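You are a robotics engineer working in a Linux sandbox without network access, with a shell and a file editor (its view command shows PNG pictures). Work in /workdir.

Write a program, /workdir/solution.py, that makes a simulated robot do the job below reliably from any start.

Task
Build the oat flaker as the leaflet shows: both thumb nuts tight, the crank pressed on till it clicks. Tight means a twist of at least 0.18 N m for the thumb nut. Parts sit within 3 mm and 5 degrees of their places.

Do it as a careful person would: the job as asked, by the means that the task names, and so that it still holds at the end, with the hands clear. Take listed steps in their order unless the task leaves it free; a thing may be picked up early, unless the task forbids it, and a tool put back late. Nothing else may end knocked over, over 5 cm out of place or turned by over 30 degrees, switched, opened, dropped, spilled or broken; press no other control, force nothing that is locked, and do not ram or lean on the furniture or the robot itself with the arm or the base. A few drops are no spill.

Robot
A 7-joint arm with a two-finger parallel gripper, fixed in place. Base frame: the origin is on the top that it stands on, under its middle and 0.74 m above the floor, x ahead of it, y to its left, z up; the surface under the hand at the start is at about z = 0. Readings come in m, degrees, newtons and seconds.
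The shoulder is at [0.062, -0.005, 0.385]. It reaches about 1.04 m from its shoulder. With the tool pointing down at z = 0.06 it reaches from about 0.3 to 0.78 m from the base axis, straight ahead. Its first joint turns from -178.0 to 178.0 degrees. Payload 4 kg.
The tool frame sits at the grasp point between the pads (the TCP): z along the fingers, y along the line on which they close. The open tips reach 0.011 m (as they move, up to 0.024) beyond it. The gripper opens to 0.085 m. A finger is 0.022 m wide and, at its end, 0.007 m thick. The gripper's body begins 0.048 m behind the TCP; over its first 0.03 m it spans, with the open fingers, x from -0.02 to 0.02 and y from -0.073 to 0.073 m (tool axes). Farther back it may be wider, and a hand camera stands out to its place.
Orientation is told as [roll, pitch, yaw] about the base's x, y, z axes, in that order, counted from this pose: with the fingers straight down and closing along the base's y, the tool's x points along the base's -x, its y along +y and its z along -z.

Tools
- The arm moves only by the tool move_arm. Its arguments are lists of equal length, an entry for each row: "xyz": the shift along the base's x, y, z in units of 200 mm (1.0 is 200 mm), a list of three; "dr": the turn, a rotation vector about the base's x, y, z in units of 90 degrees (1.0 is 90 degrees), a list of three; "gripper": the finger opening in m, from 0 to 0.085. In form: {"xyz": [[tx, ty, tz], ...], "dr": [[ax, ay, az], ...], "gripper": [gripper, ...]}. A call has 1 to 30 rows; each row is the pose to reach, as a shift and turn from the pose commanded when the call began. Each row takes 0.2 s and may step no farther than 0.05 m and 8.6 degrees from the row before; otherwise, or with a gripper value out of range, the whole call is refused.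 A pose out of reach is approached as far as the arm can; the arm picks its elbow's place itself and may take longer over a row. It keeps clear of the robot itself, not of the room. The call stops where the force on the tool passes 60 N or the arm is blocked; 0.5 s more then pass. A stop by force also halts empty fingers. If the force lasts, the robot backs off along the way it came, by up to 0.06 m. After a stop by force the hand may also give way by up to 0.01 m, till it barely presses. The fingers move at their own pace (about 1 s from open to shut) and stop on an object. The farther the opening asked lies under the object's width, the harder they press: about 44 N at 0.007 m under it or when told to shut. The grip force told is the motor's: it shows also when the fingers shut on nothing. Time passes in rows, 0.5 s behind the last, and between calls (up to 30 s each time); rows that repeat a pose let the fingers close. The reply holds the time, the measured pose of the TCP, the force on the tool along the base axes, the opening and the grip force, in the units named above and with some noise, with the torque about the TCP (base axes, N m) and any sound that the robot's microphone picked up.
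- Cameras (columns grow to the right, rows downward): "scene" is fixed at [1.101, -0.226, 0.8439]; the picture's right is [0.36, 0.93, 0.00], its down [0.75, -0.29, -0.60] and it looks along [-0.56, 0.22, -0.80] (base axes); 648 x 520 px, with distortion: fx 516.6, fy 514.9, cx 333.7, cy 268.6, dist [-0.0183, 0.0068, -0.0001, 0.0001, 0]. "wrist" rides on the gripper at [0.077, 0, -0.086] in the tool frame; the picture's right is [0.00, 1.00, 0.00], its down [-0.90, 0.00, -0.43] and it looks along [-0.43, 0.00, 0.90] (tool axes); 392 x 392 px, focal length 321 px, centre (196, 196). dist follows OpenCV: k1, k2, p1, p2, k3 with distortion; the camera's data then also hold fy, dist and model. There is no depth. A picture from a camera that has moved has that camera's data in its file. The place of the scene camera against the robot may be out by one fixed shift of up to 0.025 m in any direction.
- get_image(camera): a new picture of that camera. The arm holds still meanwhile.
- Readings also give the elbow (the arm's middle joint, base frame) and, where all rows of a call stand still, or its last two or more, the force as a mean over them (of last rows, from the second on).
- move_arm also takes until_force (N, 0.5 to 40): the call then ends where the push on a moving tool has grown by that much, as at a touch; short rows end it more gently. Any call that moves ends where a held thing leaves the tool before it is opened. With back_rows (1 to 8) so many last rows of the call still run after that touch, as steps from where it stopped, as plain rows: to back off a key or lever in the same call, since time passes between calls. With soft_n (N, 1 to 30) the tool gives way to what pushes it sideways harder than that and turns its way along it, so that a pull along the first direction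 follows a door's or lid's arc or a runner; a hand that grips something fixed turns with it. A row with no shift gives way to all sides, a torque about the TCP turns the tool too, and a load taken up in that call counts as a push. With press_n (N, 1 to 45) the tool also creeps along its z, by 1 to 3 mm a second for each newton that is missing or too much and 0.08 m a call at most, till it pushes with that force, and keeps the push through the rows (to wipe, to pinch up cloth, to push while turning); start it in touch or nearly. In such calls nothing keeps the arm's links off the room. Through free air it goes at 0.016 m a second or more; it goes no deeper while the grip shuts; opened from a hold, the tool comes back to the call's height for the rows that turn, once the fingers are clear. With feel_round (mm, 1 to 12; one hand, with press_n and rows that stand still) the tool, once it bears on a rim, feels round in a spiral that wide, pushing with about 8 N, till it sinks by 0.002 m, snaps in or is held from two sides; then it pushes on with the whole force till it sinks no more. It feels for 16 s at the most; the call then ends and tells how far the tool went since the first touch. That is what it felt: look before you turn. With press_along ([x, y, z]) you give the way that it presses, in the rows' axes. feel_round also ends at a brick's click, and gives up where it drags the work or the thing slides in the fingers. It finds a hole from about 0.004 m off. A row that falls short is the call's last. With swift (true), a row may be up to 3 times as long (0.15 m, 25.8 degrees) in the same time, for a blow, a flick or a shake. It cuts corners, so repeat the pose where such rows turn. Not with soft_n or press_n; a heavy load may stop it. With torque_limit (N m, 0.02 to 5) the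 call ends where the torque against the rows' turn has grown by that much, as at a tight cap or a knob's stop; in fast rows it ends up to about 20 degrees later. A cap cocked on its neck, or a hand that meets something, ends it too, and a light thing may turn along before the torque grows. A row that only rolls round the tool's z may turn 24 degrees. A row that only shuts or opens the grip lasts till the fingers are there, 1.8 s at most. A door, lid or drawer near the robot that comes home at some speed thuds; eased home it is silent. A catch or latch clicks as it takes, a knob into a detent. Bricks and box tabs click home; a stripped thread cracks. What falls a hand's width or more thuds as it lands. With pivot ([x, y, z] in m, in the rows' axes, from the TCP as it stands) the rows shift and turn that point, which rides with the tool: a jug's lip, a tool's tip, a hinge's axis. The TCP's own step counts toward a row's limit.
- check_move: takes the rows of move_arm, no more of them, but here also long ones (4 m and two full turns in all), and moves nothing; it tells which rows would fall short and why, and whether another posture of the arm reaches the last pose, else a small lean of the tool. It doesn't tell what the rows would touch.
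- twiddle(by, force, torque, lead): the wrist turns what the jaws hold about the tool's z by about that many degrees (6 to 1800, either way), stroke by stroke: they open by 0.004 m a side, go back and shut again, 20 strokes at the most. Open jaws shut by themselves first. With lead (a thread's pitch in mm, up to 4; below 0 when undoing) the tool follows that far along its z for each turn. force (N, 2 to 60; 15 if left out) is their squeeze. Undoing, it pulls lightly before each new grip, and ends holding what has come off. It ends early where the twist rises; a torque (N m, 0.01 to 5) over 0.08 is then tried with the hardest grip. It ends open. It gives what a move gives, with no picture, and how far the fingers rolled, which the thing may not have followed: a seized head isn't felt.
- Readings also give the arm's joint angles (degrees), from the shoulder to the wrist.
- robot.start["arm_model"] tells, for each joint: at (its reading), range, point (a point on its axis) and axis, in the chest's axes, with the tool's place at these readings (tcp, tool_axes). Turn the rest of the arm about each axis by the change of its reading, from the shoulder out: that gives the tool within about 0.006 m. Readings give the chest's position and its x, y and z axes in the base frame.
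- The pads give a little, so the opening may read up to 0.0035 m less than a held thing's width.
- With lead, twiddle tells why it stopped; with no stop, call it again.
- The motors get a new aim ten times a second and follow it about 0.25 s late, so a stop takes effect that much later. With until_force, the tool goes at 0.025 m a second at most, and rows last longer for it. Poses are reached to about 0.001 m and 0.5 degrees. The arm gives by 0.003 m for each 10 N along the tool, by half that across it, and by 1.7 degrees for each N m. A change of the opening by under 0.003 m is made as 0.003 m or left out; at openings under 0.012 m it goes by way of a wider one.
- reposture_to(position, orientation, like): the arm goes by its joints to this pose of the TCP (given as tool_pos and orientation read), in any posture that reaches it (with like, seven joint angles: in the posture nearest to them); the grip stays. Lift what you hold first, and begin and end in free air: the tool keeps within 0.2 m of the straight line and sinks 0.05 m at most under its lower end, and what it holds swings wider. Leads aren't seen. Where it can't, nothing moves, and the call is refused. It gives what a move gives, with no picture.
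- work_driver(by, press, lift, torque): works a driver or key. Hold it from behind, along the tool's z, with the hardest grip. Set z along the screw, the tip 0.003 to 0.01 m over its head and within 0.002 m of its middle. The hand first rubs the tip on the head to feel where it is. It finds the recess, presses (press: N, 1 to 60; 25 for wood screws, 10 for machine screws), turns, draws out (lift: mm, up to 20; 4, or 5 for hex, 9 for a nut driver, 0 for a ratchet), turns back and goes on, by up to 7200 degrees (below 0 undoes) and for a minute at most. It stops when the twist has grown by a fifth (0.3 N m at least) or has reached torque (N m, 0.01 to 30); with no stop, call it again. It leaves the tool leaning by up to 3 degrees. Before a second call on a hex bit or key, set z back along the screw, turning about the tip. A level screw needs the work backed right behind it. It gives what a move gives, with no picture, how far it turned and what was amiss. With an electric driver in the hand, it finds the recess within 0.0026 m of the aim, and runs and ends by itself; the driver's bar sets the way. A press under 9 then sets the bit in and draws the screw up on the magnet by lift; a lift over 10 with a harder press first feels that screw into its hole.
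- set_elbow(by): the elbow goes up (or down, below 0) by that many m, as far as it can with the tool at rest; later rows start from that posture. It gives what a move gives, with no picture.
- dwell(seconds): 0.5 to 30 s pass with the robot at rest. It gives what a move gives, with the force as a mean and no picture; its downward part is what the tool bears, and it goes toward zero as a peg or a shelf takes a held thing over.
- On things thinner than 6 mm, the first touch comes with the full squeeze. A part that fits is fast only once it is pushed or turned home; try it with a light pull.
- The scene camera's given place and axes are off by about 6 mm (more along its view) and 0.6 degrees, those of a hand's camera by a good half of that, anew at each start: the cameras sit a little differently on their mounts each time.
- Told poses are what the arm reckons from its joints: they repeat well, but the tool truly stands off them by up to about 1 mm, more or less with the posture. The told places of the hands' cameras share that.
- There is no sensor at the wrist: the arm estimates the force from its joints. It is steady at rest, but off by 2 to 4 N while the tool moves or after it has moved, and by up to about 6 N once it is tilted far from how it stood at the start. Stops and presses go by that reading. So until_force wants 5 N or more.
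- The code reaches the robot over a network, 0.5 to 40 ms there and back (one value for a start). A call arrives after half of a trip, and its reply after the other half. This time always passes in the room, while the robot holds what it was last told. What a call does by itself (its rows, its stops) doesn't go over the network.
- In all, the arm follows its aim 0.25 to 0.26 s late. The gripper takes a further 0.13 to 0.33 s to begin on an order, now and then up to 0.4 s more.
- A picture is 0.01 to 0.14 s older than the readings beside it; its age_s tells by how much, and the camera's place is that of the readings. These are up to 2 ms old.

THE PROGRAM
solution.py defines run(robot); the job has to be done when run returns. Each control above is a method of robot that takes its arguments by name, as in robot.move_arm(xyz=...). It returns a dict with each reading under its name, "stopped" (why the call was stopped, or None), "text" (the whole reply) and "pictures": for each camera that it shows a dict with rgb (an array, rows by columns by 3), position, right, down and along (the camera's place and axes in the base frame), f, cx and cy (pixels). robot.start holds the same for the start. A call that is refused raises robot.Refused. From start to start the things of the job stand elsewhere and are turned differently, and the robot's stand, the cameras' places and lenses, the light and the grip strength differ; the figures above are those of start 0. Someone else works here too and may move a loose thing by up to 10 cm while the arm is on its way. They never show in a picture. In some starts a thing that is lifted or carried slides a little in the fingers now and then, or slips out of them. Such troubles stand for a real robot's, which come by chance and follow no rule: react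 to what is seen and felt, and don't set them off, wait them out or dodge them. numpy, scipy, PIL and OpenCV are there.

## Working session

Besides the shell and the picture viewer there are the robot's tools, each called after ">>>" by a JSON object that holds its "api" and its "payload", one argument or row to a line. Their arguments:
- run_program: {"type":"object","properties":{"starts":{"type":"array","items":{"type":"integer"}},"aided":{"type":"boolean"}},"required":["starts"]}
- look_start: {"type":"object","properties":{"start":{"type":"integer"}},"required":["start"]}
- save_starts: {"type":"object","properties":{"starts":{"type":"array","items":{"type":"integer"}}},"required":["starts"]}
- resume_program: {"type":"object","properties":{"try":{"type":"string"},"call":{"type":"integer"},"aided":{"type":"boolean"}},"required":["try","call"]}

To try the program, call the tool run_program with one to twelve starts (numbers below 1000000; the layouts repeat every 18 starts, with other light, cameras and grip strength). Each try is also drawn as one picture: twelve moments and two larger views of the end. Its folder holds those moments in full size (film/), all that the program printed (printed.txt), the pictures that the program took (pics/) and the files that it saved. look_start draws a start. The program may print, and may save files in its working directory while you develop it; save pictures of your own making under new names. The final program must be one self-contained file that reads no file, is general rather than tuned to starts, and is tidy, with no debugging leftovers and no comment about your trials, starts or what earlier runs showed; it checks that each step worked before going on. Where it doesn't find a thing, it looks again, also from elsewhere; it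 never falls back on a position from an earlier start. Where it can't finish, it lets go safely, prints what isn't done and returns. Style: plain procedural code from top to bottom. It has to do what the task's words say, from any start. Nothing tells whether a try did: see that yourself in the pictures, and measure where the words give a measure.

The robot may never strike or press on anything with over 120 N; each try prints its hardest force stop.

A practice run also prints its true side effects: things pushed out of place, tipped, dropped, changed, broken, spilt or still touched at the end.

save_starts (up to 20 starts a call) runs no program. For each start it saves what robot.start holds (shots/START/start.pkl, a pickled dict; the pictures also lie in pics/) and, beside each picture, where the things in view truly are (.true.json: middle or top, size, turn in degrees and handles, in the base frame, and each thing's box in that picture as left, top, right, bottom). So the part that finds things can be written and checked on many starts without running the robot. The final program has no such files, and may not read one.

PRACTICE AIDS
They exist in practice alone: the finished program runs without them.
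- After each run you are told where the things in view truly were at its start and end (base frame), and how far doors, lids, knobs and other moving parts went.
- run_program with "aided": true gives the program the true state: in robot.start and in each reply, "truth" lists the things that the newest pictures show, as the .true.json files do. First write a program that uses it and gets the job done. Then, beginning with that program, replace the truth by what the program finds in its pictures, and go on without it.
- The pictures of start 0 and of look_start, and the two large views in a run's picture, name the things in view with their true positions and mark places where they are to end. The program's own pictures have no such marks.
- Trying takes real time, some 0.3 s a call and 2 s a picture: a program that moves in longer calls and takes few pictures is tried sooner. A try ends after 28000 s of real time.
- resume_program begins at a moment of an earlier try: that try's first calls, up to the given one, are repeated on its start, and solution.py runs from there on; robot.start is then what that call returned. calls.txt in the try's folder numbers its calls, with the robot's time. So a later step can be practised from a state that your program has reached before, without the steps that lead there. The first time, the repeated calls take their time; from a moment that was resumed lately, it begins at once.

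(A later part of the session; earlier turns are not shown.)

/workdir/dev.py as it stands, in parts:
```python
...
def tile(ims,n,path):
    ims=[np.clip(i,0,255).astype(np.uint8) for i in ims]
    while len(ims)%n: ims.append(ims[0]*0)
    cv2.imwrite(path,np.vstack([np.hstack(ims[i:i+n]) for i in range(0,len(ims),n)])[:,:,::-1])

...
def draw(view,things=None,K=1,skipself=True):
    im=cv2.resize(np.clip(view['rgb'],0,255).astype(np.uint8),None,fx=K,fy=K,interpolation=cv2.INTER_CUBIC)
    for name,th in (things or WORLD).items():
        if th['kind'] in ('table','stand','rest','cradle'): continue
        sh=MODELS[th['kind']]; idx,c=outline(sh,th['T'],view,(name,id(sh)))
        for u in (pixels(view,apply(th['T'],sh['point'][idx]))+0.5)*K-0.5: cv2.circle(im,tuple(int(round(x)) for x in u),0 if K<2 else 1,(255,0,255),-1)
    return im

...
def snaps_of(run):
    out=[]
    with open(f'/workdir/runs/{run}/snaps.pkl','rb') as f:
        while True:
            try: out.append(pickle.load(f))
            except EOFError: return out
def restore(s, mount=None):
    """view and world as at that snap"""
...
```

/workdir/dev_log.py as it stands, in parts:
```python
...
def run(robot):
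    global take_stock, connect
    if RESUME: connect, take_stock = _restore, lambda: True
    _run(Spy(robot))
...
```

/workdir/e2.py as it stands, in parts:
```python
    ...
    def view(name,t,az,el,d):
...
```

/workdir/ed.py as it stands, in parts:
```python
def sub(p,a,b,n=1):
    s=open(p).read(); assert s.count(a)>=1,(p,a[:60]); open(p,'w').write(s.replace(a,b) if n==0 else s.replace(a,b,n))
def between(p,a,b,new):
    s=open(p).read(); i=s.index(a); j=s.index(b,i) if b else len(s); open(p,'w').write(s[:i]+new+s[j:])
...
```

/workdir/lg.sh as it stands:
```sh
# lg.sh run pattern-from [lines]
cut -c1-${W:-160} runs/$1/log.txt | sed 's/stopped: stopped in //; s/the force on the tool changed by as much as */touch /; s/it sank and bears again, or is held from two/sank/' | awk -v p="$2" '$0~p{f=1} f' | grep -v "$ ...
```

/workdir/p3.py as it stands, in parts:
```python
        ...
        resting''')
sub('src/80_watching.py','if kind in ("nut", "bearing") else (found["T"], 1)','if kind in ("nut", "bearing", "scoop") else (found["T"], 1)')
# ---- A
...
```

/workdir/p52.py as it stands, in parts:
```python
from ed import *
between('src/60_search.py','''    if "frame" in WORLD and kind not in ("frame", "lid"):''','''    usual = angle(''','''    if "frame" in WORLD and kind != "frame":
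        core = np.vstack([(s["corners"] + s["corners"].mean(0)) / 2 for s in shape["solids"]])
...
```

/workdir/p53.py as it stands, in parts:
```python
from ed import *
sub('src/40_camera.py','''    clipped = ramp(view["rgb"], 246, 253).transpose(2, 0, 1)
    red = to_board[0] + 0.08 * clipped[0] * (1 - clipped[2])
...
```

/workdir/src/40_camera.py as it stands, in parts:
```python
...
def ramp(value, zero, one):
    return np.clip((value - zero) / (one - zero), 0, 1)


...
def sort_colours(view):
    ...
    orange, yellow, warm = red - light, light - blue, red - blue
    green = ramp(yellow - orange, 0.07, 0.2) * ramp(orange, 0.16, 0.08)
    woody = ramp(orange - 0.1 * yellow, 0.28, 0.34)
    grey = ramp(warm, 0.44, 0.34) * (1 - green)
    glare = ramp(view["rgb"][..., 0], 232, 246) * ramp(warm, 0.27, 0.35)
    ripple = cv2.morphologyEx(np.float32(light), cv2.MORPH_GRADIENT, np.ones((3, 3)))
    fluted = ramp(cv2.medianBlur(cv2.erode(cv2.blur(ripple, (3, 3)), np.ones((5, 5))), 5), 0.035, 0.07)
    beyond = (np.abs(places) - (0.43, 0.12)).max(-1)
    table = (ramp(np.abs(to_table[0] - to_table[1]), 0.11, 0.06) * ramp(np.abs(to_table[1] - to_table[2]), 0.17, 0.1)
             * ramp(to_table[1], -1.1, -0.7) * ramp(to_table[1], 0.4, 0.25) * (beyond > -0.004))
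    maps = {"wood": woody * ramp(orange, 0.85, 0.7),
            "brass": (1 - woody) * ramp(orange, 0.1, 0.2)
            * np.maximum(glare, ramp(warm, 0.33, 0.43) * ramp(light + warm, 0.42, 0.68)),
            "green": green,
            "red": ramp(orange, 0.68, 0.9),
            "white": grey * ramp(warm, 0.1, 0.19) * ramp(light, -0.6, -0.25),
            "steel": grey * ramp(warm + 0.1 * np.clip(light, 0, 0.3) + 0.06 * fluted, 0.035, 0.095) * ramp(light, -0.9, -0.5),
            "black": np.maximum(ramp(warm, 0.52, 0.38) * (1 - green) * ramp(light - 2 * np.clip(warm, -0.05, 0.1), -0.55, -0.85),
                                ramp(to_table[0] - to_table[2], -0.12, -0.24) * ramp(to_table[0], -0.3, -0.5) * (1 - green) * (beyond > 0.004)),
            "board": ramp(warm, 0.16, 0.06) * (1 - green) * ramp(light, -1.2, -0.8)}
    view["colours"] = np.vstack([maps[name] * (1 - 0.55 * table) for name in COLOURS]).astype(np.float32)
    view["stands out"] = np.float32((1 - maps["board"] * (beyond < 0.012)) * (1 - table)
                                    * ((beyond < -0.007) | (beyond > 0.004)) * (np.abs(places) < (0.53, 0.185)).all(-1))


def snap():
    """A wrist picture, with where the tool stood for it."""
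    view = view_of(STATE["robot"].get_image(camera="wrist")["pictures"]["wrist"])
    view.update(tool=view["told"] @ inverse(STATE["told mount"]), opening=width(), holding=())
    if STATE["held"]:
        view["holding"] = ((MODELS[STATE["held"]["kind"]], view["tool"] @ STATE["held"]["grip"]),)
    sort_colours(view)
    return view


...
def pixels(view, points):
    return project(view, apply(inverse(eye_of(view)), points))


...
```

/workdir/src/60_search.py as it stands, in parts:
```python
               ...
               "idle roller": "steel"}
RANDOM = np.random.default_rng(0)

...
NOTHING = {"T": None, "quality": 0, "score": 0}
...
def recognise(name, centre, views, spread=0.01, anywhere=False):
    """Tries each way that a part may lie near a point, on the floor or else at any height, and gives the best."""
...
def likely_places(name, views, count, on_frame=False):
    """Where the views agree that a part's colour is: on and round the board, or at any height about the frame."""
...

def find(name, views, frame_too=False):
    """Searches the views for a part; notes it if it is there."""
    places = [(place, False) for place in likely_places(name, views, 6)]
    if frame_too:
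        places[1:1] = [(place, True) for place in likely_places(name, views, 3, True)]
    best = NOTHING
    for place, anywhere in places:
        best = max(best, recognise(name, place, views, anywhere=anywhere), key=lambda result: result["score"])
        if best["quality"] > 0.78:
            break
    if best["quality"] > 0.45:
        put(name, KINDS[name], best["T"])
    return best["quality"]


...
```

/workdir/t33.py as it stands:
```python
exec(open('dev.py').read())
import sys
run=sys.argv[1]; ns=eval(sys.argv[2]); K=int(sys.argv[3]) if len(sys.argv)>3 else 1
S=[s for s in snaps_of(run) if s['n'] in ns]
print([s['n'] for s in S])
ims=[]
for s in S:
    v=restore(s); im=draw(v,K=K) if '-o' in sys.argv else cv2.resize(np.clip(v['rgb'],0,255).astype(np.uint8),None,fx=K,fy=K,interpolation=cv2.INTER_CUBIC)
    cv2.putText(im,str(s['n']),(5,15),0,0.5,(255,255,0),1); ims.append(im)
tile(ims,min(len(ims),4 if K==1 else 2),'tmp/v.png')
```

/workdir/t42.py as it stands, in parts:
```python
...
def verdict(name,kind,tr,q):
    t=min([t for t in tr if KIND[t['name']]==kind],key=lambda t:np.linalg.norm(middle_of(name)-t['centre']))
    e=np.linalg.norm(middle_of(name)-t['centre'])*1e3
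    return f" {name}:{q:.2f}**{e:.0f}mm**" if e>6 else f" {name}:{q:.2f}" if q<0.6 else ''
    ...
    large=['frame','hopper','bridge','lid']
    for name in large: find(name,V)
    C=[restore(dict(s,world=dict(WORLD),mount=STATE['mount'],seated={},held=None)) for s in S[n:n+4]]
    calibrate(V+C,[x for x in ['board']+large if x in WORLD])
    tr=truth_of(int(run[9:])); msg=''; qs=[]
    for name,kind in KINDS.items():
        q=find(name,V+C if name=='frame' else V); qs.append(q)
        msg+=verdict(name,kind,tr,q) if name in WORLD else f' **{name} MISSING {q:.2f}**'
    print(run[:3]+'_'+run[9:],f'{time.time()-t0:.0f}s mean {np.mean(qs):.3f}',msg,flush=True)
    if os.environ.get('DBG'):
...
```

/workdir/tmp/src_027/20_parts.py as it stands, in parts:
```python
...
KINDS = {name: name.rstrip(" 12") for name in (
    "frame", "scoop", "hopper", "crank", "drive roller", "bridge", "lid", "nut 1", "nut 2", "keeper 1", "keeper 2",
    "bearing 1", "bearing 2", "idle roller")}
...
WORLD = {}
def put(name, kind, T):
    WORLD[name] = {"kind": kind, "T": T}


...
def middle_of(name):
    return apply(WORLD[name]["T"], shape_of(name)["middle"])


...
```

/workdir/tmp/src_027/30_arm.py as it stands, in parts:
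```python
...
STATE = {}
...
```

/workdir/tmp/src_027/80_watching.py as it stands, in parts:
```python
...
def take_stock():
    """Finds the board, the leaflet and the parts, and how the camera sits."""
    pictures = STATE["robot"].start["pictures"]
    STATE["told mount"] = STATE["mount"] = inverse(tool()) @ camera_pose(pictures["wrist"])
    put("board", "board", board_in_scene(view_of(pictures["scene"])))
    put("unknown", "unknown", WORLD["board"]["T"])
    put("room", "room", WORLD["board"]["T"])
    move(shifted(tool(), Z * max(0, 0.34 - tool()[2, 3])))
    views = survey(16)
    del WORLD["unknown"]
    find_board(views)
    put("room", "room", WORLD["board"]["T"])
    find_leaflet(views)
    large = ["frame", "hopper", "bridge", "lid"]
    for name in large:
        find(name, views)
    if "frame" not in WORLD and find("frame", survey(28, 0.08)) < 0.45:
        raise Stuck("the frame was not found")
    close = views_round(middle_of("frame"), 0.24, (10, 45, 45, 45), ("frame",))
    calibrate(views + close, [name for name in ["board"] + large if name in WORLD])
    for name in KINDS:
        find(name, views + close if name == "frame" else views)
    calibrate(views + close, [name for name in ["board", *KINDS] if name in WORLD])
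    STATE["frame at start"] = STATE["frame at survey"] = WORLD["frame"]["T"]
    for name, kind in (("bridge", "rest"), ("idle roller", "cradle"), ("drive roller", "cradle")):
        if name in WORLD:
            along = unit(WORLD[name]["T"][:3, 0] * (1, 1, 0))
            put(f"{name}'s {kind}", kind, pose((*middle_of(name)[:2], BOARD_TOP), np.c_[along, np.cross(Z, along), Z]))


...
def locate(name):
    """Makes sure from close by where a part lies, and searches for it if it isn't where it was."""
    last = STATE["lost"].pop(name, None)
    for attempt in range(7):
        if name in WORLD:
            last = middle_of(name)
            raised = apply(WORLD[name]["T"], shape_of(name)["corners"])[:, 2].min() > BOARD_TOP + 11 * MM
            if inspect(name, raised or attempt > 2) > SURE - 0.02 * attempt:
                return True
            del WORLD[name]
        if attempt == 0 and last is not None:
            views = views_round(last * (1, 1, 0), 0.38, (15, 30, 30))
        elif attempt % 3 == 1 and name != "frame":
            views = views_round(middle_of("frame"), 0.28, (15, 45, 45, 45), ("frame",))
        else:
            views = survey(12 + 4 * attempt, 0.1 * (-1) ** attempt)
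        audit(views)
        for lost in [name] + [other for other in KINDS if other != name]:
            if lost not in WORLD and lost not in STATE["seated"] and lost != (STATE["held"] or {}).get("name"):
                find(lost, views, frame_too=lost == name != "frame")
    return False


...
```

```bash
cd /workdir && grep -n "find(" src/* dev_log.py | grep -v "def " ; cat > p54.py <<'E'
from ed import *
sub('src/40_camera.py','''    table = (ramp(np.abs''','''    on_table = (beyond > 0.004) & (np.abs(places) < (0.53, 0.185)).all(-1)
    table = (ramp(np.abs''')
between('src/40_camera.py','''            "black": np.maximum(''','''            "board": ramp''','''            "black": (1 - green) * np.maximum(
                ramp(warm, 0.52, 0.38) * ramp(light - 2 * np.clip(warm, -0.05, 0.1), -0.55, -0.85),
                on_table * ramp(to_table[0] - to_table[2], -0.12, -0.24) * ramp(to_table[0], -0.3, -0.5)),
''')
between('src/40_camera.py','''    view["stands out"] = ''','''def snap''','''    view["stands out"] = np.float32((1 - maps["board"] * (beyond < 0.012)) * (1 - table) * (on_table | (beyond < -0.007)))


''')
between('src/60_search.py','def find(name, views','LEVEL = ','''def find(name, views, least=0.45, frame_too=False):
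    """Searches the views for a part; notes it if it is seen at least so well."""
    places = [(place, False) for place in likely_places(name, views, 12)]
    if frame_too:
        places[1:1] = [(place, True) for place in likely_places(name, views, 3, True)]
    best = NOTHING
    for count, (place, anywhere) in enumerate(places):
        best = max(best, recognise(name, place, views, anywhere=anywhere), key=lambda result: result["score"])
        if best["quality"] > (0.78 if count < 5 else PLAIN):
            break
    if best["quality"] > least:
        put(name, KINDS[name], best["T"])
    return best["quality"]


def find_missing(views, wanted=None):
    """Searches for the parts whose place isn't known. Plain finds go first, so that no part is taken for another."""
    for least in (PLAIN, 0.45):
        for name in sorted(KINDS, key=lambda name: name != wanted):
            if name not in WORLD and name not in STATE["seated"] and name != (STATE["held"] or {}).get("name"):
                find(name, views, least, frame_too=name == wanted != "frame")


''')
sub('src/60_search.py','RANDOM = np.random','PLAIN = 0.63  # a find of this quality leaves little doubt\nRANDOM = np.random')
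sub('src/80_watching.py','''    for name in KINDS:
        find(name, views + close if name == "frame" else views)
''','''    for name in large:
        find(name, views + close if name == "frame" else views)
    find_missing(views)
''')
between('src/80_watching.py','''        for lost in [name] + [other''','''    return False''','''        find_missing(views, name)
''')
between('t42.py','''    for name,kind in KINDS.items():''','''    print(run[:3]''','''    Q={}; _f=globals().setdefault('_find',find)
    def find(name,*a,**k): Q[name]=_f(name,*a,**k); return Q[name]
    for name in large: find(name,V+C if name=='frame' else V)
    find_missing(V)
    for name,kind in KINDS.items():
        q=Q[name]; qs.append(q)
        msg+=verdict(name,kind,tr,q) if name in WORLD else f' **{name} MISSING {q:.2f}**'
''')
E
python p54.py; (python t42.py 0 > tmp/new0.txt 2>&1 &  python t42.py 1 > tmp/new1.txt 2>&1; wait); sort tmp/new0.txt tmp/new1.txt
```

```text
src/80_watching.py:47:        find(name, views)
src/80_watching.py:48:    if "frame" not in WORLD and find("frame", survey(28, 0.08)) < 0.45:
src/80_watching.py:53:        find(name, views + close if name == "frame" else views)
src/80_watching.py:111:                find(lost, views, frame_too=lost == name != "frame")
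Still running in the background as job /tmp/bash_jobs.1000/4dd2af8d0fdf (pid 14675).
```

```bash
cd /workdir && cat src/85_handling.py | sed -n 1,185p
```

```text
# ---------------------------------------------------------------- taking and leaving parts

# In mm: how far aside and how high a seated part may seem to be, and how far its seat truly lets it move.
LEEWAY = {"scoop": (2.3, 3, 2.3), "idle roller": (4, 4.2, (2, 0.3, 0)), "drive roller": (4, 4.2, (2, 0.3, 0)),
          "nut": (3, 3, 0), "hopper": (3.5, 3, 1), "lid": (4, 3, 2), "crank": (5, 3.5, (2, 0, 0))}


def feel(goal, step=2 * MM, limit=7):
    """Moves gently, and stops at a touch; gives the distance that was left."""
    move(goal, step=step, until_force=limit)
    return gap(goal, tool())[0]


def holding():
    """Whether the fingers still stand at the held part's width."""
    return -4.5 * MM < width() - STATE["held"]["width"] < 3 * MM


def held_corners():
    return apply(tool() @ STATE["held"]["grip"], MODELS[STATE["held"]["kind"]]["corners"])


def lift():
    """Raises the held part off what it lay on, and clear of the frame's pins if it was among them."""
    frame, corners = WORLD["frame"]["T"], held_corners()
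    if (np.abs(apply(inverse(frame), corners.mean(0))[:2]) > (0.07, 0.06)).any():
        return move(shifted(tool(), 0.04 * Z), step=0.008)
    rise = apply(frame, MODELS["frame"]["corners"])[:, 2].max() + 0.015 - corners[:, 2].min()
    return feel(shifted(tool(), max(rise, 0.03) * frame[:3, 2]), 5 * MM, 12) < 3 * MM


def take(name, plan):
    """Picks a part up; False if it isn't in the hand afterwards."""
    kind, goal, opening = KINDS[name], plan["take"]["tool"], plan["take"]["opening"]
    back = pose(-BACK_OFF * Z)
    if not travel(goal @ back, opening):
        return False
    before = WORLD[name]["T"]
    T, quality = fit(kind, before, [snap()], (name,), trust((0.3, 0.3, 2), (2, 2, 0.3)) + spin_lock(kind, before))
    if quality < 0.35 or gap(T, before)[0] > 5 * MM:
        return False
    goal = T @ inverse(before) @ goal
    settle(goal @ back)
    if feel(goal, 4 * MM, 8) < 2 * MM:
        fingers(0)
        STATE["held"] = {"name": name, "kind": kind, **plan["hold"]}
        STATE["held"]["grip"] = pose(apply(inverse(tool()), goal[:3, 3]) * (1, 0, 1)) @ plan["hold"]["grip"]
        if holding():
            del WORLD[name]
            if lift() and holding() and see_grip(snap()) > 0.4:
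                return True
            put(name, kind, T)
            if holding():
                feel(goal, 4 * MM)
        STATE["held"] = None
        fingers(opening)
    move(tool() @ back, step=0.012)
    return False


def let_go(opening):
    """Opens the fingers and backs away along them."""
    held, STATE["held"] = STATE["held"], None
    put(held["name"], held["kind"], tool() @ held["grip"])
    fingers(opening)
    move(tool() @ pose(-BACK_OFF * Z), step=0.012)


def set_down(stop):
    """Leaves the held part on the board; False if the hand couldn't get there."""
    held = STATE["held"]
    if not travel(shifted(stop["part"] @ inverse(held["grip"]), 0.04 * Z)) or not holding():
        return False
    see_grip(snap())
    goal = stop["part"] @ inverse(held["grip"])
    settle(shifted(goal, 0.012 * Z))
    feel(shifted(goal, -0.5 * MM * Z), 1.5 * MM, 6)
    let_go(stop["opening"])
    return True


def put_aside():
    """Frees the hand: sets down what it still holds, wherever there is room."""
    held = STATE["held"]
    for spot in free_spots(held["name"]):
        stop = holding() and best_stop(held["name"], resting_stops(held["name"], spot), held["index"])
        if stop and set_down(stop):
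            return
    if holding():
        feel(shifted(tool(), Z * (BOARD_TOP - held_corners()[:, 2].min())), 4 * MM)
        let_go(min(0.085, held["width"] + 0.012))
    else:
        STATE["held"], STATE["lost"][held["name"]] = None, tool()[:3, 3]


def work_in(goal, along):
    """Slides the held part to its goal, and feels round for the way wherever it catches; with a nut it always does.

    Feeling round may leave the hand astray, so the part is set straight after it, and turned a little if it stays caught."""
    held, stalls = STATE["held"], 0

    def off():
        return (tool() @ held["grip"] - goal)[:3, 3]

    STATE["clicked"] = False
    for near in {"nut": (-3, 2.5, 3.5, 3.5), "crank": (6,) * 4, "keeper": (6,) * 7}.get(held["kind"], (2.8,) * 6):
        feel(shifted(STATE["aim"], (max(-off() @ along, 0) + 0.5 * MM) * along), 3 * MM, 6)
        caught_at = off() @ along
        if not holding() or STATE["clicked"] or caught_at > -near * MM:
            return holding() and (STATE["clicked"] or caught_at < 6 * MM)
        if move(STATE["aim"], rest=2, press_n=9, feel_round=3, press_along=along.tolist()):
            feel(shifted(STATE["aim"], -3 * MM * along), MM, 2)
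        if not holding() or STATE["clicked"]:
            return holding()
        see_grip(snap())
        stalls = stalls + 1 if off() @ along < min(caught_at + 2 * MM, -near * MM, -2.5 * MM) else 0
        aside = off() - (off() @ along) * along
        excess = unit(aside) * max(0, np.linalg.norm(aside) - 2.5 * MM)
        wiggle = spin(along, 1.3 * ((stalls + 1) // 2) * (-1) ** stalls)
        straight = pose(goal[:3, 3] + off() - excess, wiggle @ goal[:3, :3]) @ inverse(held["grip"])
        if gap(straight, tool())[1] > 10:
            return False
        if gap(straight, tool())[0] > MM or gap(straight, tool())[1] > 0.7:
            feel(straight, 2 * MM, 12)
    return False


def carry(goal):
    """Takes the held part to a pose at the frame. It stays low over the board for as long as it can, lest it fall far."""
    middle = apply(STATE["held"]["grip"], MODELS[STATE["held"]["kind"]]["middle"])
    bottom = carried(goal, width())[..., 2].min()
    ways = []
    for a, far, high in itertools.product(range(0, 360, 30), (0, 0.04, 0.08, 0.12, 0.16), (0.04, 0.075)):
        beside = shifted(goal, far * heading(a))
        low = shifted(beside, min(0, high - bottom) * Z)
        at = apply(low, middle)
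        cost = np.linalg.norm(at - apply(tool(), middle)) + 1.3 * far + 2 * high + 2 * max(0, off_board(at) + 0.05)
        ways += [(cost, low, beside)] * (far > 0 or a == 0)

    def summit(T):
        return max(apply(step["goal"], middle)[2] for step in route(T, width()) or [{"goal": pose(Z)}])

    best, tried = (summit(goal), []), 0
    for _, low, beside in sorted(ways, key=lambda way: way[0]):
        if best[0] < 0.115 or tried == 5:
            break
        tools = np.concatenate([line(low, beside), line(beside, goal)])
        if clearance(carried(low, width()), limit=0.016) > 0.015 and clearance(carried(tools, width()), limit=0.015) > 0.014:
            q, ok = postures(tools)
            if ok.all() and np.abs(np.diff(q, axis=0)).max() < 0.25 and links_clear(q):
                best, tried = min(best, (summit(low), [low, beside]), key=lambda way: way[0]), tried + 1
    return all(travel(T) for T in best[1] + [goal])


def bring_to_seat(stop):
    """Carries the held part along its seat's path, looking at part and frame on the way."""
    held, seat = STATE["held"], stop["seat"]
    release = inverse(WORLD["frame"]["T"]) @ stop["part"]

    def aim(shift):
        return WORLD["frame"]["T"] @ pose(shift) @ release @ inverse(held["grip"])

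    if not carry(aim(seat["shifts"][0])):
        return False
    for count, shift in enumerate(seat["shifts"]):
        if count and feel(aim(shift), 5 * MM) > 2.5 * MM or not holding():
            return False
        if count < 2:
            view = snap()
            if see_grip(view) < 0.4 or not see_frame([view]):
                return False
            settle(aim(shift))
    return work_in(WORLD["frame"]["T"] @ shifted(release, -seat["spare"] * Z), -unit(seat["path"][-1]))


def back_out(stop):
    """Draws the hand back out of a seat that the part didn't go into."""
    out = unit(stop["seat"]["path"][-1])
    left = (stop["tool"][:3, 3] + stop["seat"]["path"][0] - tool()[:3, 3]) @ out
    if left > 0 and gap(stop["tool"], tool())[0] < 0.15:
        feel(shifted(tool(), left * out), 5 * MM, 20)
```

```bash
cd /workdir && W=175 V="get_image\|let_go\|feel left [01]\|moved\|recognise" bash lg.sh 027_start70 "INSTALL crank" 42; echo; W=175 V="get_image\|let_go\|feel left [01]\|moved\|recognise" bash lg.sh 027_start54 "INSTALL bridge" 50
```

```text
1417s #605 INSTALL crank
1426s #609   locate crank True turn[-1.7 -1.6 -0.5] shift[-0.0 -0.3 -0.5] ERR[-1.0 1.2 0.2] tilt 90/90
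1426s #609   plan crank cost 15.6 x2 w20 G[4.0 20.4 5.5] dir[0.0 -9.7 -2.6] tilts 15,15 open 34 16s
1453s #617    grip q=0.70 turn[-0.0 -0.0 0.0] shift[0.5 0.1 -0.0] ERR[0.2 0.6 -1.3] tilt 90/90
1453s #617   take crank True w 0.0199 F 33.0
1456s #619    grip q=0.71 turn[0.0 0.0 0.0] shift[0.1 0.0 0.0] ERR[0.6 -1.4 -0.8] tilt 90/91
1464s #624   set_down True
1468s #628   locate crank True turn[-0.0 0.0 0.2] shift[-1.1 -0.5 0.1] ERR[-0.9 1.0 0.2] tilt 90/90
1468s #628   plan crank cost 10.8 x1 w20 G[7.5 20.9 -0.0] dir[-2.6 -9.7 0.0] tilts 15,21 open 34 11s
1486s #633    move_arm row 13: touch F [0.4, 0.3, 0.4] w 0.0339 {}
1492s #634   take crank False w 0.0339 F 0.1
1496s #638   locate crank True turn[-0.0 0.0 0.0] shift[-0.1 0.3 -0.0] ERR[-1.0 0.2 0.2] tilt 90/90
1496s #638   plan crank cost 12.9 x1 w20 G[9.8 19.3 -0.0] dir[-5.0 -8.7 0.0] tilts 30,33 open 34 15s
1514s #642    move_arm row 12: touch F [-0.6, -1.5, -0.1] w 0.0339 {}
1518s #643   take crank False w 0.0339 F 0.1
1522s #647   locate crank True turn[0.0 0.0 0.3] shift[-0.0 0.6 0.0] ERR[-1.2 0.7 0.2] tilt 90/90
1522s #647   plan crank cost 13.3 x1 w20 G[7.5 20.9 -0.0] dir[-2.6 -9.7 0.0] tilts 15,21 open 34 16s
1543s #652    move_arm row 13: touch F [1.6, -0.6, 0.7] w 0.0336 {}
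1548s #653   take crank False w 0.0339 F 0.0
1552s #657   locate crank True turn[-0.0 0.0 0.1] shift[0.2 0.1 -0.0] ERR[-1.0 0.8 0.2] tilt 90/90
1552s #657   plan crank cost 14.9 x2 w20 G[4.0 18.6 -0.0] dir[0.0 -10.0 0.0] tilts 0,0 open 34 20s
1583s #665    grip q=0.69 turn[0.0 0.0 0.0] shift[-0.0 0.1 0.0] ERR[1.6 -1.4 -1.0] tilt 91/91
1583s #665   take crank True w 0.0199 F 33.0
1585s #667    grip q=0.69 turn[0.0 0.0 0.0] shift[0.0 0.0 0.0] ERR[1.1 -1.3 -1.0] tilt 90/90
1592s #672   set_down True
1595s #676   locate crank True turn[-0.0 0.0 -0.3] shift[-2.1 0.1 -0.1] ERR[-1.2 0.7 0.2] tilt 90/90
1595s #676   plan crank cost 10.8 x1 w20 G[7.5 20.9 -0.0] dir[-2.6 -9.7 0.0] tilts 15,21 open 34 8s
1608s #681    move_arm row 13: touch F [0.2, -0.2, 0.2] w 0.0339 {}
1613s #682   take crank False w 0.0339 F 0.1
1616s #686   locate crank True turn[-0.0 0.0 -0.0] shift[-0.1 0.2 -0.1] ERR[-1.3 0.9 0.2] tilt 90/90
1616s #686   plan crank cost 12.8 x1 w20 G[9.8 19.3 -0.0] dir[-5.0 -8.7 0.0] tilts 30,33 open 34 13s
1639s #694    grip q=0.68 turn[-0.0 -0.0 0.1] shift[0.3 0.1 -0.0] ERR[0.5 -1.5 -1.7] tilt 90/90
1639s #694   take crank True w 0.0199 F 32.8
1646s #698    grip q=0.65 turn[-0.0 -0.0 0.0] shift[-0.9 0.1 0.0] ERR[-0.1 -0.3 -0.8] tilt 90/90
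1646s #698    frame True turn[-0.0 0.0 -0.1] shift[-2.7 0.1 0.0] ERR[-1.1 -1.2 0.2] tilt 0/0
1649s #702    grip q=0.64 turn[0.0 -0.0 0.0] shift[-0.1 0.1 0.0] ERR[-0.2 -0.6 -1.8] tilt 90/91
1649s #702    frame True turn[-0.0 -0.0 -0.2] shift[0.1 -0.0 -0.0] ERR[-1.0 -1.2 0.2] tilt 0/0
1651s #705    move_arm stopped: None F [-0.7, 2.1, 0.8] w 0.0199 {'heard': 'snap'}
1653s #705   bring_to_seat True
1653s #706    move_arm row 5: touch F [0.0, 0.9, 0.8] w 0.0199 {}
1655s #706    feel left 8.9 F [0.0 0.9 0.8]
1656s #707   press_on True

580s #336 INSTALL bridge
586s #341   locate bridge True turn[-0.1 0.2 -0.0] shift[0.0 0.8 -0.3] ERR[-0.5 0.2 0.3] tilt 0/0
586s #341   plan bridge cost 4.0 x1 w48 G[0.0 0.0 25.5] dir[0.0 0.0 -10.0] tilts 0,0 open 62 1s
599s #349    grip q=0.74 turn[-0.0 0.2 -0.0] shift[0.5 -0.1 0.0] ERR[-2.6 0.7 -0.9] tilt 0/0
599s #349   take bridge True w 0.048 F 31.4
600s #351    move_arm row 5: the held thing left the tool; the commanded  F [0.9, 0.1, 2.0] w 0.0168 {'heard': 'thud'}
602s #351    travel failed
602s #351   bring_to_seat False
602s #351   put_aside None
606s #355    frame True turn[0.0 0.0 0.0] shift[0.3 -0.1 -0.0] ERR[-0.7 1.3 0.4] tilt 0/0
606s #355   locate_frame None
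621s #365   locate bridge True  ERR[-0.3 0.8 1.1] tilt 9/10
621s #365   plan bridge cost 4.8 x1 w48 G[0.0 0.0 25.5] dir[0.0 0.0 -10.0] tilts 9,0 open 62 0s
631s #373    move_arm row 6: the held thing left the tool; the commanded  F [-0.1, -0.9, 0.0] w 0.0365 {}
636s #375   take bridge False w 0.0624 F 0.0
640s #379   locate bridge True turn[-0.3 0.9 3.0] shift[0.2 -2.6 1.0] ERR[-0.0 0.4 1.9] tilt 10/11
640s #379   plan bridge cost 5.5 x1 w48 G[0.0 0.0 25.5] dir[0.0 0.0 -10.0] tilts 10,0 open 62 1s
660s #388   take bridge False w 0.0627 F 0.0
669s #396   locate bridge True turn[7.6 -7.1 0.5] shift[16.2 14.9 -5.5] ERR[-1.4 0.8 0.5] tilt 0/0
669s #396   plan bridge cost 4.9 x1 w48 G[0.0 0.0 25.5] dir[0.0 0.0 -10.0] tilts 0,0 open 62 1s
682s #404    grip q=0.98 turn[-0.0 0.2 -0.0] shift[0.2 -0.1 0.0] ERR[-2.0 1.0 -1.0] tilt 0/0
682s #404   take bridge True w 0.048 F 30.9
694s #407    move_arm row 5: the held thing left the tool; the commanded  F [0.6, 1.1, 0.8] w 0.0195 {}
695s #407    travel failed
695s #407   bring_to_seat False
695s #407   put_aside None
700s #411    frame True turn[-0.0 0.0 0.0] shift[-1.1 0.1 0.0] ERR[0.6 -0.5 -0.4] tilt 0/0
700s #411   locate_frame None
716s #421   locate bridge True  ERR[-0.9 -0.5 3.4] tilt 0/10
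716s #421   plan bridge cost 6.5 x1 w48 G[5.6 0.0 24.8] dir[-2.6 0.0 -9.7] tilts 15,15 open 62 2s
736s #429   take bridge False w 0.0616 F 0.1
747s #437   locate bridge True turn[-0.2 -0.0 176.0] shift[14.2 12.9 -6.9] ERR[-0.7 -0.6 0.5] tilt 0/0
747s #437   plan bridge cost 6.7 x1 w48 G[5.6 0.0 24.8] dir[-2.6 0.0 -9.7] tilts 15,15 open 62 1s
761s #445    grip q=0.95 turn[0.0 0.0 -0.2] shift[2.0 -0.1 -0.0] ERR[-0.2 0.9 -1.0] tilt 0/0
761s #445   take bridge True w 0.048 F 31.9
766s #449    grip q=0.94 turn[0.0 0.0 -0.1] shift[0.1 -0.1 -0.0] ERR[-0.2 0.6 -0.8] tilt 0/0
766s #449    frame True turn[-0.0 0.0 -0.1] shift[1.6 -1.7 -0.0] ERR[-1.7 -0.9 -0.8] tilt 0/0
769s #453    grip q=0.96 turn[0.0 -0.0 -0.0] shift[0.0 -0.1 0.0] ERR[-0.5 1.4 -1.4] tilt 1/1
769s #453    frame True turn[-0.0 0.0 -0.0] shift[-0.5 0.8 0.0] ERR[-1.2 -0.1 -0.6] tilt 0/0
770s #455    move_arm row 4: touch F [-0.4, 0.7, 1.2] w 0.048 {}
771s #455    feel left 21.2 F [-0.4 0.7 1.2]
771s #456    move_arm row 3: sank F [0.7, 0.6, 1.4] w 0.048 {'the tool went since the first touch': [0.0007, -0.000
774s #457    grip q=0.96 turn[-0.0 0.0 0.0] shift[0.0 -0.0 -0.0] ERR[-1.0 0.7 -1.4] tilt 0/0
774s #458    move_arm row 3: touch F [1.2, 0.7, 1.2] w 0.048 {}
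775s #458    feel left 9.0 F [1.2 0.7 1.2]
775s #459    move_arm row 3: sank F [-0.6, -0.3, 1.8] w 0.048 {'the tool went since the first touch': [0.001, -0.00
779s #460    grip q=0.96 turn[-0.0 0.0 0.0] shift[0.0 -0.0 -0.0] ERR[-0.8 0.8 -1.3] tilt 0/0
780s #461   bring_to_seat True
788s #467    frame True turn[0.0 0.0 0.1] shift[-0.1 0.5 -0.0] ERR[-1.3 0.3 0.3] tilt 0/0
788s #467   check_seat bridge True turn[0.0 0.0 0.0] shift[-0.4 -0.4 0.0] seen turn[-0.3 0.2 -0.2] shift[-0.8 -0.6 0.4] ERR[-1.5 0.5 0.5] tilt 0/0
```

```bash
cd /workdir && grep -h -B4 "take .* False" runs/02[567]_*/log.txt | grep -E "feel left|take .* False" | cut -c1-70 | awk '/feel left/{f=f" | "$5} /take/{print $4,$5,$6,$7,$8,f; f=""}' | sort | head -70; sort tmp/new0.txt tmp/new1.txt
```

```text
bearing 1 False w 0.0288  | 0.8
bearing 1 False w 0.03 
bearing 1 False w 0.0301  | 0.6
bearing 2 False w 0.0296 
bearing 2 False w 0.03  | 0.8
bearing 2 False w 0.03  | 4.2
bridge False w 0.0616 F  | 0.8
bridge False w 0.0619 F  | 0.8
bridge False w 0.0621 F  | 0.3
bridge False w 0.0624 F  | 0.5
bridge False w 0.0627 F  | 0.6
crank False w 0.0335 F  | 10.8
crank False w 0.0335 F  | 10.9
crank False w 0.0338 F  | 1.2 | 1.3
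crank False w 0.0338 F  | 9.2
crank False w 0.0339 F  | 10.0
crank False w 0.0339 F  | 10.0
crank False w 0.0339 F  | 10.3
crank False w 0.0339 F  | 13.8
crank False w 0.034 F  | 0.6 | 0.1
crank False w 0.0344 F  | 0.2 | 0.7
crank False w 0.0345 F  | 10.0
crank False w 0.0345 F  | 12.8
crank False w 0.0345 F  | 13.2
crank False w 0.0345 F  | 9.2
crank False w 0.0345 F  | 9.4
keeper 1 False w 0.0258 
keeper 1 False w 0.03  | 0.6
keeper 1 False w 0.03  | 1.2
keeper 2 False w 0.0237  | 0.6 | 1.5
keeper 2 False w 0.0239  | 0.5
keeper 2 False w 0.0241  | 0.7
keeper 2 False w 0.0241  | 0.9
keeper 2 False w 0.0241  | 0.9
keeper 2 False w 0.0241  | 1.0
keeper 2 False w 0.0299 
keeper 2 False w 0.0299  | 0.1
keeper 2 False w 0.0299  | 0.3
keeper 2 False w 0.03  | 0.9
keeper 2 False w 0.0301  | 0.4
keeper 2 False w 0.0301  | 0.5
keeper 2 False w 0.0301  | 0.8
keeper 2 False w 0.0304  | 1.0
lid False w 0.036 F  | 0.8
nut 2 False w 0.0389 
nut 2 False w 0.0389 
nut 2 False w 0.0389 
nut 2 False w 0.0389  | 51.0
nut 2 False w 0.04  | 0.6
nut 2 False w 0.0402  | 0.8
scoop False w 0.016 F  | 1.0 | 0.2
scoop False w 0.0172 F 
025_0 46s mean 0.846 
025_1 35s mean 0.908 
025_10 38s mean 0.871 
025_11 34s mean 0.892 
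025_13 38s mean 0.878 
025_16 39s mean 0.890 
025_2 30s mean 0.901 
025_3 28s mean 0.908 
025_5 37s mean 0.879 
025_6 36s mean 0.899 
025_7 33s mean 0.891 
025_8 28s mean 0.916 
026_38 35s mean 0.922 
026_40 40s mean 0.888 
026_41 34s mean 0.895 
026_42 36s mean 0.896 
026_45 34s mean 0.887 
026_46 41s mean 0.902 
026_47 39s mean 0.900 
026_48 34s mean 0.892 
026_49 35s mean 0.867  bridge:0.85**8mm**
026_50 33s mean 0.886 
026_52 39s mean 0.910 
026_53 28s mean 0.921 
027_54 44s mean 0.904 
027_56 34s mean 0.915 
027_57 60s mean 0.856 
027_58 36s mean 0.912 
027_59 38s mean 0.858 
027_60 36s mean 0.910 
027_65 35s mean 0.911 
027_67 51s mean 0.872  bridge:0.90**7mm**
```

```bash
cd /workdir && sort tmp/new0.txt tmp/new1.txt | tail -6; for r in runs/02[567]_*; do grep -B4 "take crank False" $r/log.txt | grep "plan crank\|feel left" | cut -c1-110 | sed "s|^|${r:5} |"; done | head -50; python t33.py 027_start70 626,628,631,640 2 -o
```

```text
027_58 36s mean 0.912 
027_59 38s mean 0.858 
027_60 36s mean 0.910 
027_63 40s mean 0.913 
027_65 35s mean 0.911 
027_67 51s mean 0.872  bridge:0.90**7mm**
025_start13 1410s #559   plan crank cost 11.3 x1 w20 G[7.5 20.9 -0.0] dir[-2.6 -9.7 0.0] tilts 15,21 open 34 14s
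025_start13 1441s #566    feel left 1.2 F [0.7 1.6 1.7]
025_start13 1447s #570    feel left 1.3 F [1.3 0.9 1.5]
025_start2 1474s #572   plan crank cost 16.0 x2 w20 G[4.0 20.4 5.5] dir[0.0 -9.7 -2.6] tilts 15,15 open 34 10s
025_start2 1492s #577    feel left 0.2 F [0.1 0.3 -0.6]
025_start2 1497s #581    feel left 0.7 F [0.9 1.0 -0.5]
025_start2 1589s #629   plan crank cost 11.9 x1 w20 G[7.5 20.9 -0.0] dir[-2.6 -9.7 0.0] tilts 15,20 open 34 6s
025_start2 1608s #634    feel left 0.6 F [0.6 0.9 0.0]
025_start2 1613s #638    feel left 0.1 F [0.6 0.7 0.1]
026_start41 1701s #710   plan crank cost 10.6 x1 w20 G[7.5 20.9 -0.0] dir[-2.6 -9.7 0.0] tilts 15,21 open 34 4s
026_start41 1714s #715    feel left 10.0 F [1.6 0.2 0.9]
026_start41 1719s #720   plan crank cost 12.9 x1 w20 G[9.8 19.3 -0.0] dir[-5.0 -8.7 0.0] tilts 30,33 open 34 8s
026_start41 1734s #725    feel left 13.2 F [1.2 0.5 2.4]
026_start41 1742s #730   plan crank cost 13.1 x1 w20 G[7.5 20.9 -0.0] dir[-2.6 -9.7 0.0] tilts 15,21 open 34 8s
026_start41 1758s #735    feel left 9.2 F [0.2 0.3 -0.1]
026_start41 1796s #757   plan crank cost 10.6 x1 w20 G[7.5 20.9 -0.0] dir[-2.6 -9.7 0.0] tilts 15,21 open 34 7s
026_start41 1812s #761    feel left 9.4 F [0.2 1.7 0.8]
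026_start41 1817s #766   plan crank cost 12.9 x1 w20 G[9.8 19.3 -0.0] dir[-5.0 -8.7 0.0] tilts 30,33 open 34 10s
026_start41 1834s #771    feel left 12.8 F [0.9 0.7 1.4]
027_start58 1419s #591   plan crank cost 11.6 x1 w20 G[7.5 20.9 -0.0] dir[-2.6 -9.7 0.0] tilts 15,21 open 34 11s
027_start58 1440s #596    feel left 10.8 F [-0.8 3.1 0.6]
027_start58 1445s #601   plan crank cost 14.1 x1 w20 G[7.5 20.9 -0.0] dir[-2.6 -9.7 0.0] tilts 15,21 open 34 16s
027_start58 1469s #606    feel left 10.9 F [-0.3 1.5 1.2]
027_start67 1316s #547   plan crank cost 11.8 x1 w20 G[7.5 20.9 -0.0] dir[-2.6 -9.7 0.0] tilts 15,21 open 34 11s
027_start67 1339s #553    feel left 9.2 F [-0.1 -0.2 -0.3]
027_start70 1468s #628   plan crank cost 10.8 x1 w20 G[7.5 20.9 -0.0] dir[-2.6 -9.7 0.0] tilts 15,21 open 34 11s
027_start70 1490s #633    feel left 10.0 F [0.4 0.3 0.4]
027_start70 1496s #638   plan crank cost 12.9 x1 w20 G[9.8 19.3 -0.0] dir[-5.0 -8.7 0.0] tilts 30,33 open 34 15s
027_start70 1517s #642    feel left 13.8 F [-0.6 -1.5 -0.1]
027_start70 1522s #647   plan crank cost 13.3 x1 w20 G[7.5 20.9 -0.0] dir[-2.6 -9.7 0.0] tilts 15,21 open 34 16s
027_start70 1546s #652    feel left 10.0 F [1.6 -0.6 0.7]
027_start70 1595s #676   plan crank cost 10.8 x1 w20 G[7.5 20.9 -0.0] dir[-2.6 -9.7 0.0] tilts 15,21 open 34 8s
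027_start70 1611s #681    feel left 10.3 F [0.2 -0.2 0.2]
[626, 628, 640]
```

```bash
cd /workdir && cat > t44.py <<'E'
exec(open('dev.py').read())
ims=[]
for run,ns in (('027_start70',(626,628,632,641,651,680)),('027_start58',(589,591,595))):
    for s in snaps_of(run):
        if s['n'] in ns or s['n']+1 in ns and 0:
            v=restore(s); T=WORLD['crank']['T']; uv=pixels(v,middle_of('crank')); K=3
            for im in (cv2.resize(v['rgb'],None,fx=K,fy=K,interpolation=cv2.INTER_CUBIC),draw(v,{'crank':WORLD['crank']},K)):
                ims.append(cv2.getRectSubPix(np.float32(im),(420,420),tuple(map(float,uv*K))))
            print(run,s['n'])
tile(ims[:12],4,'tmp/v.png')
E
python t44.py; grep -n "crank" src/70_grips.py
```

```text
027_start70 626
027_start70 628
027_start58 589
027_start58 591
71:    elif kind == "crank":
289:              "crank": [(63, -15.5, 87.3)]}
304:        elif kind == "crank":
```

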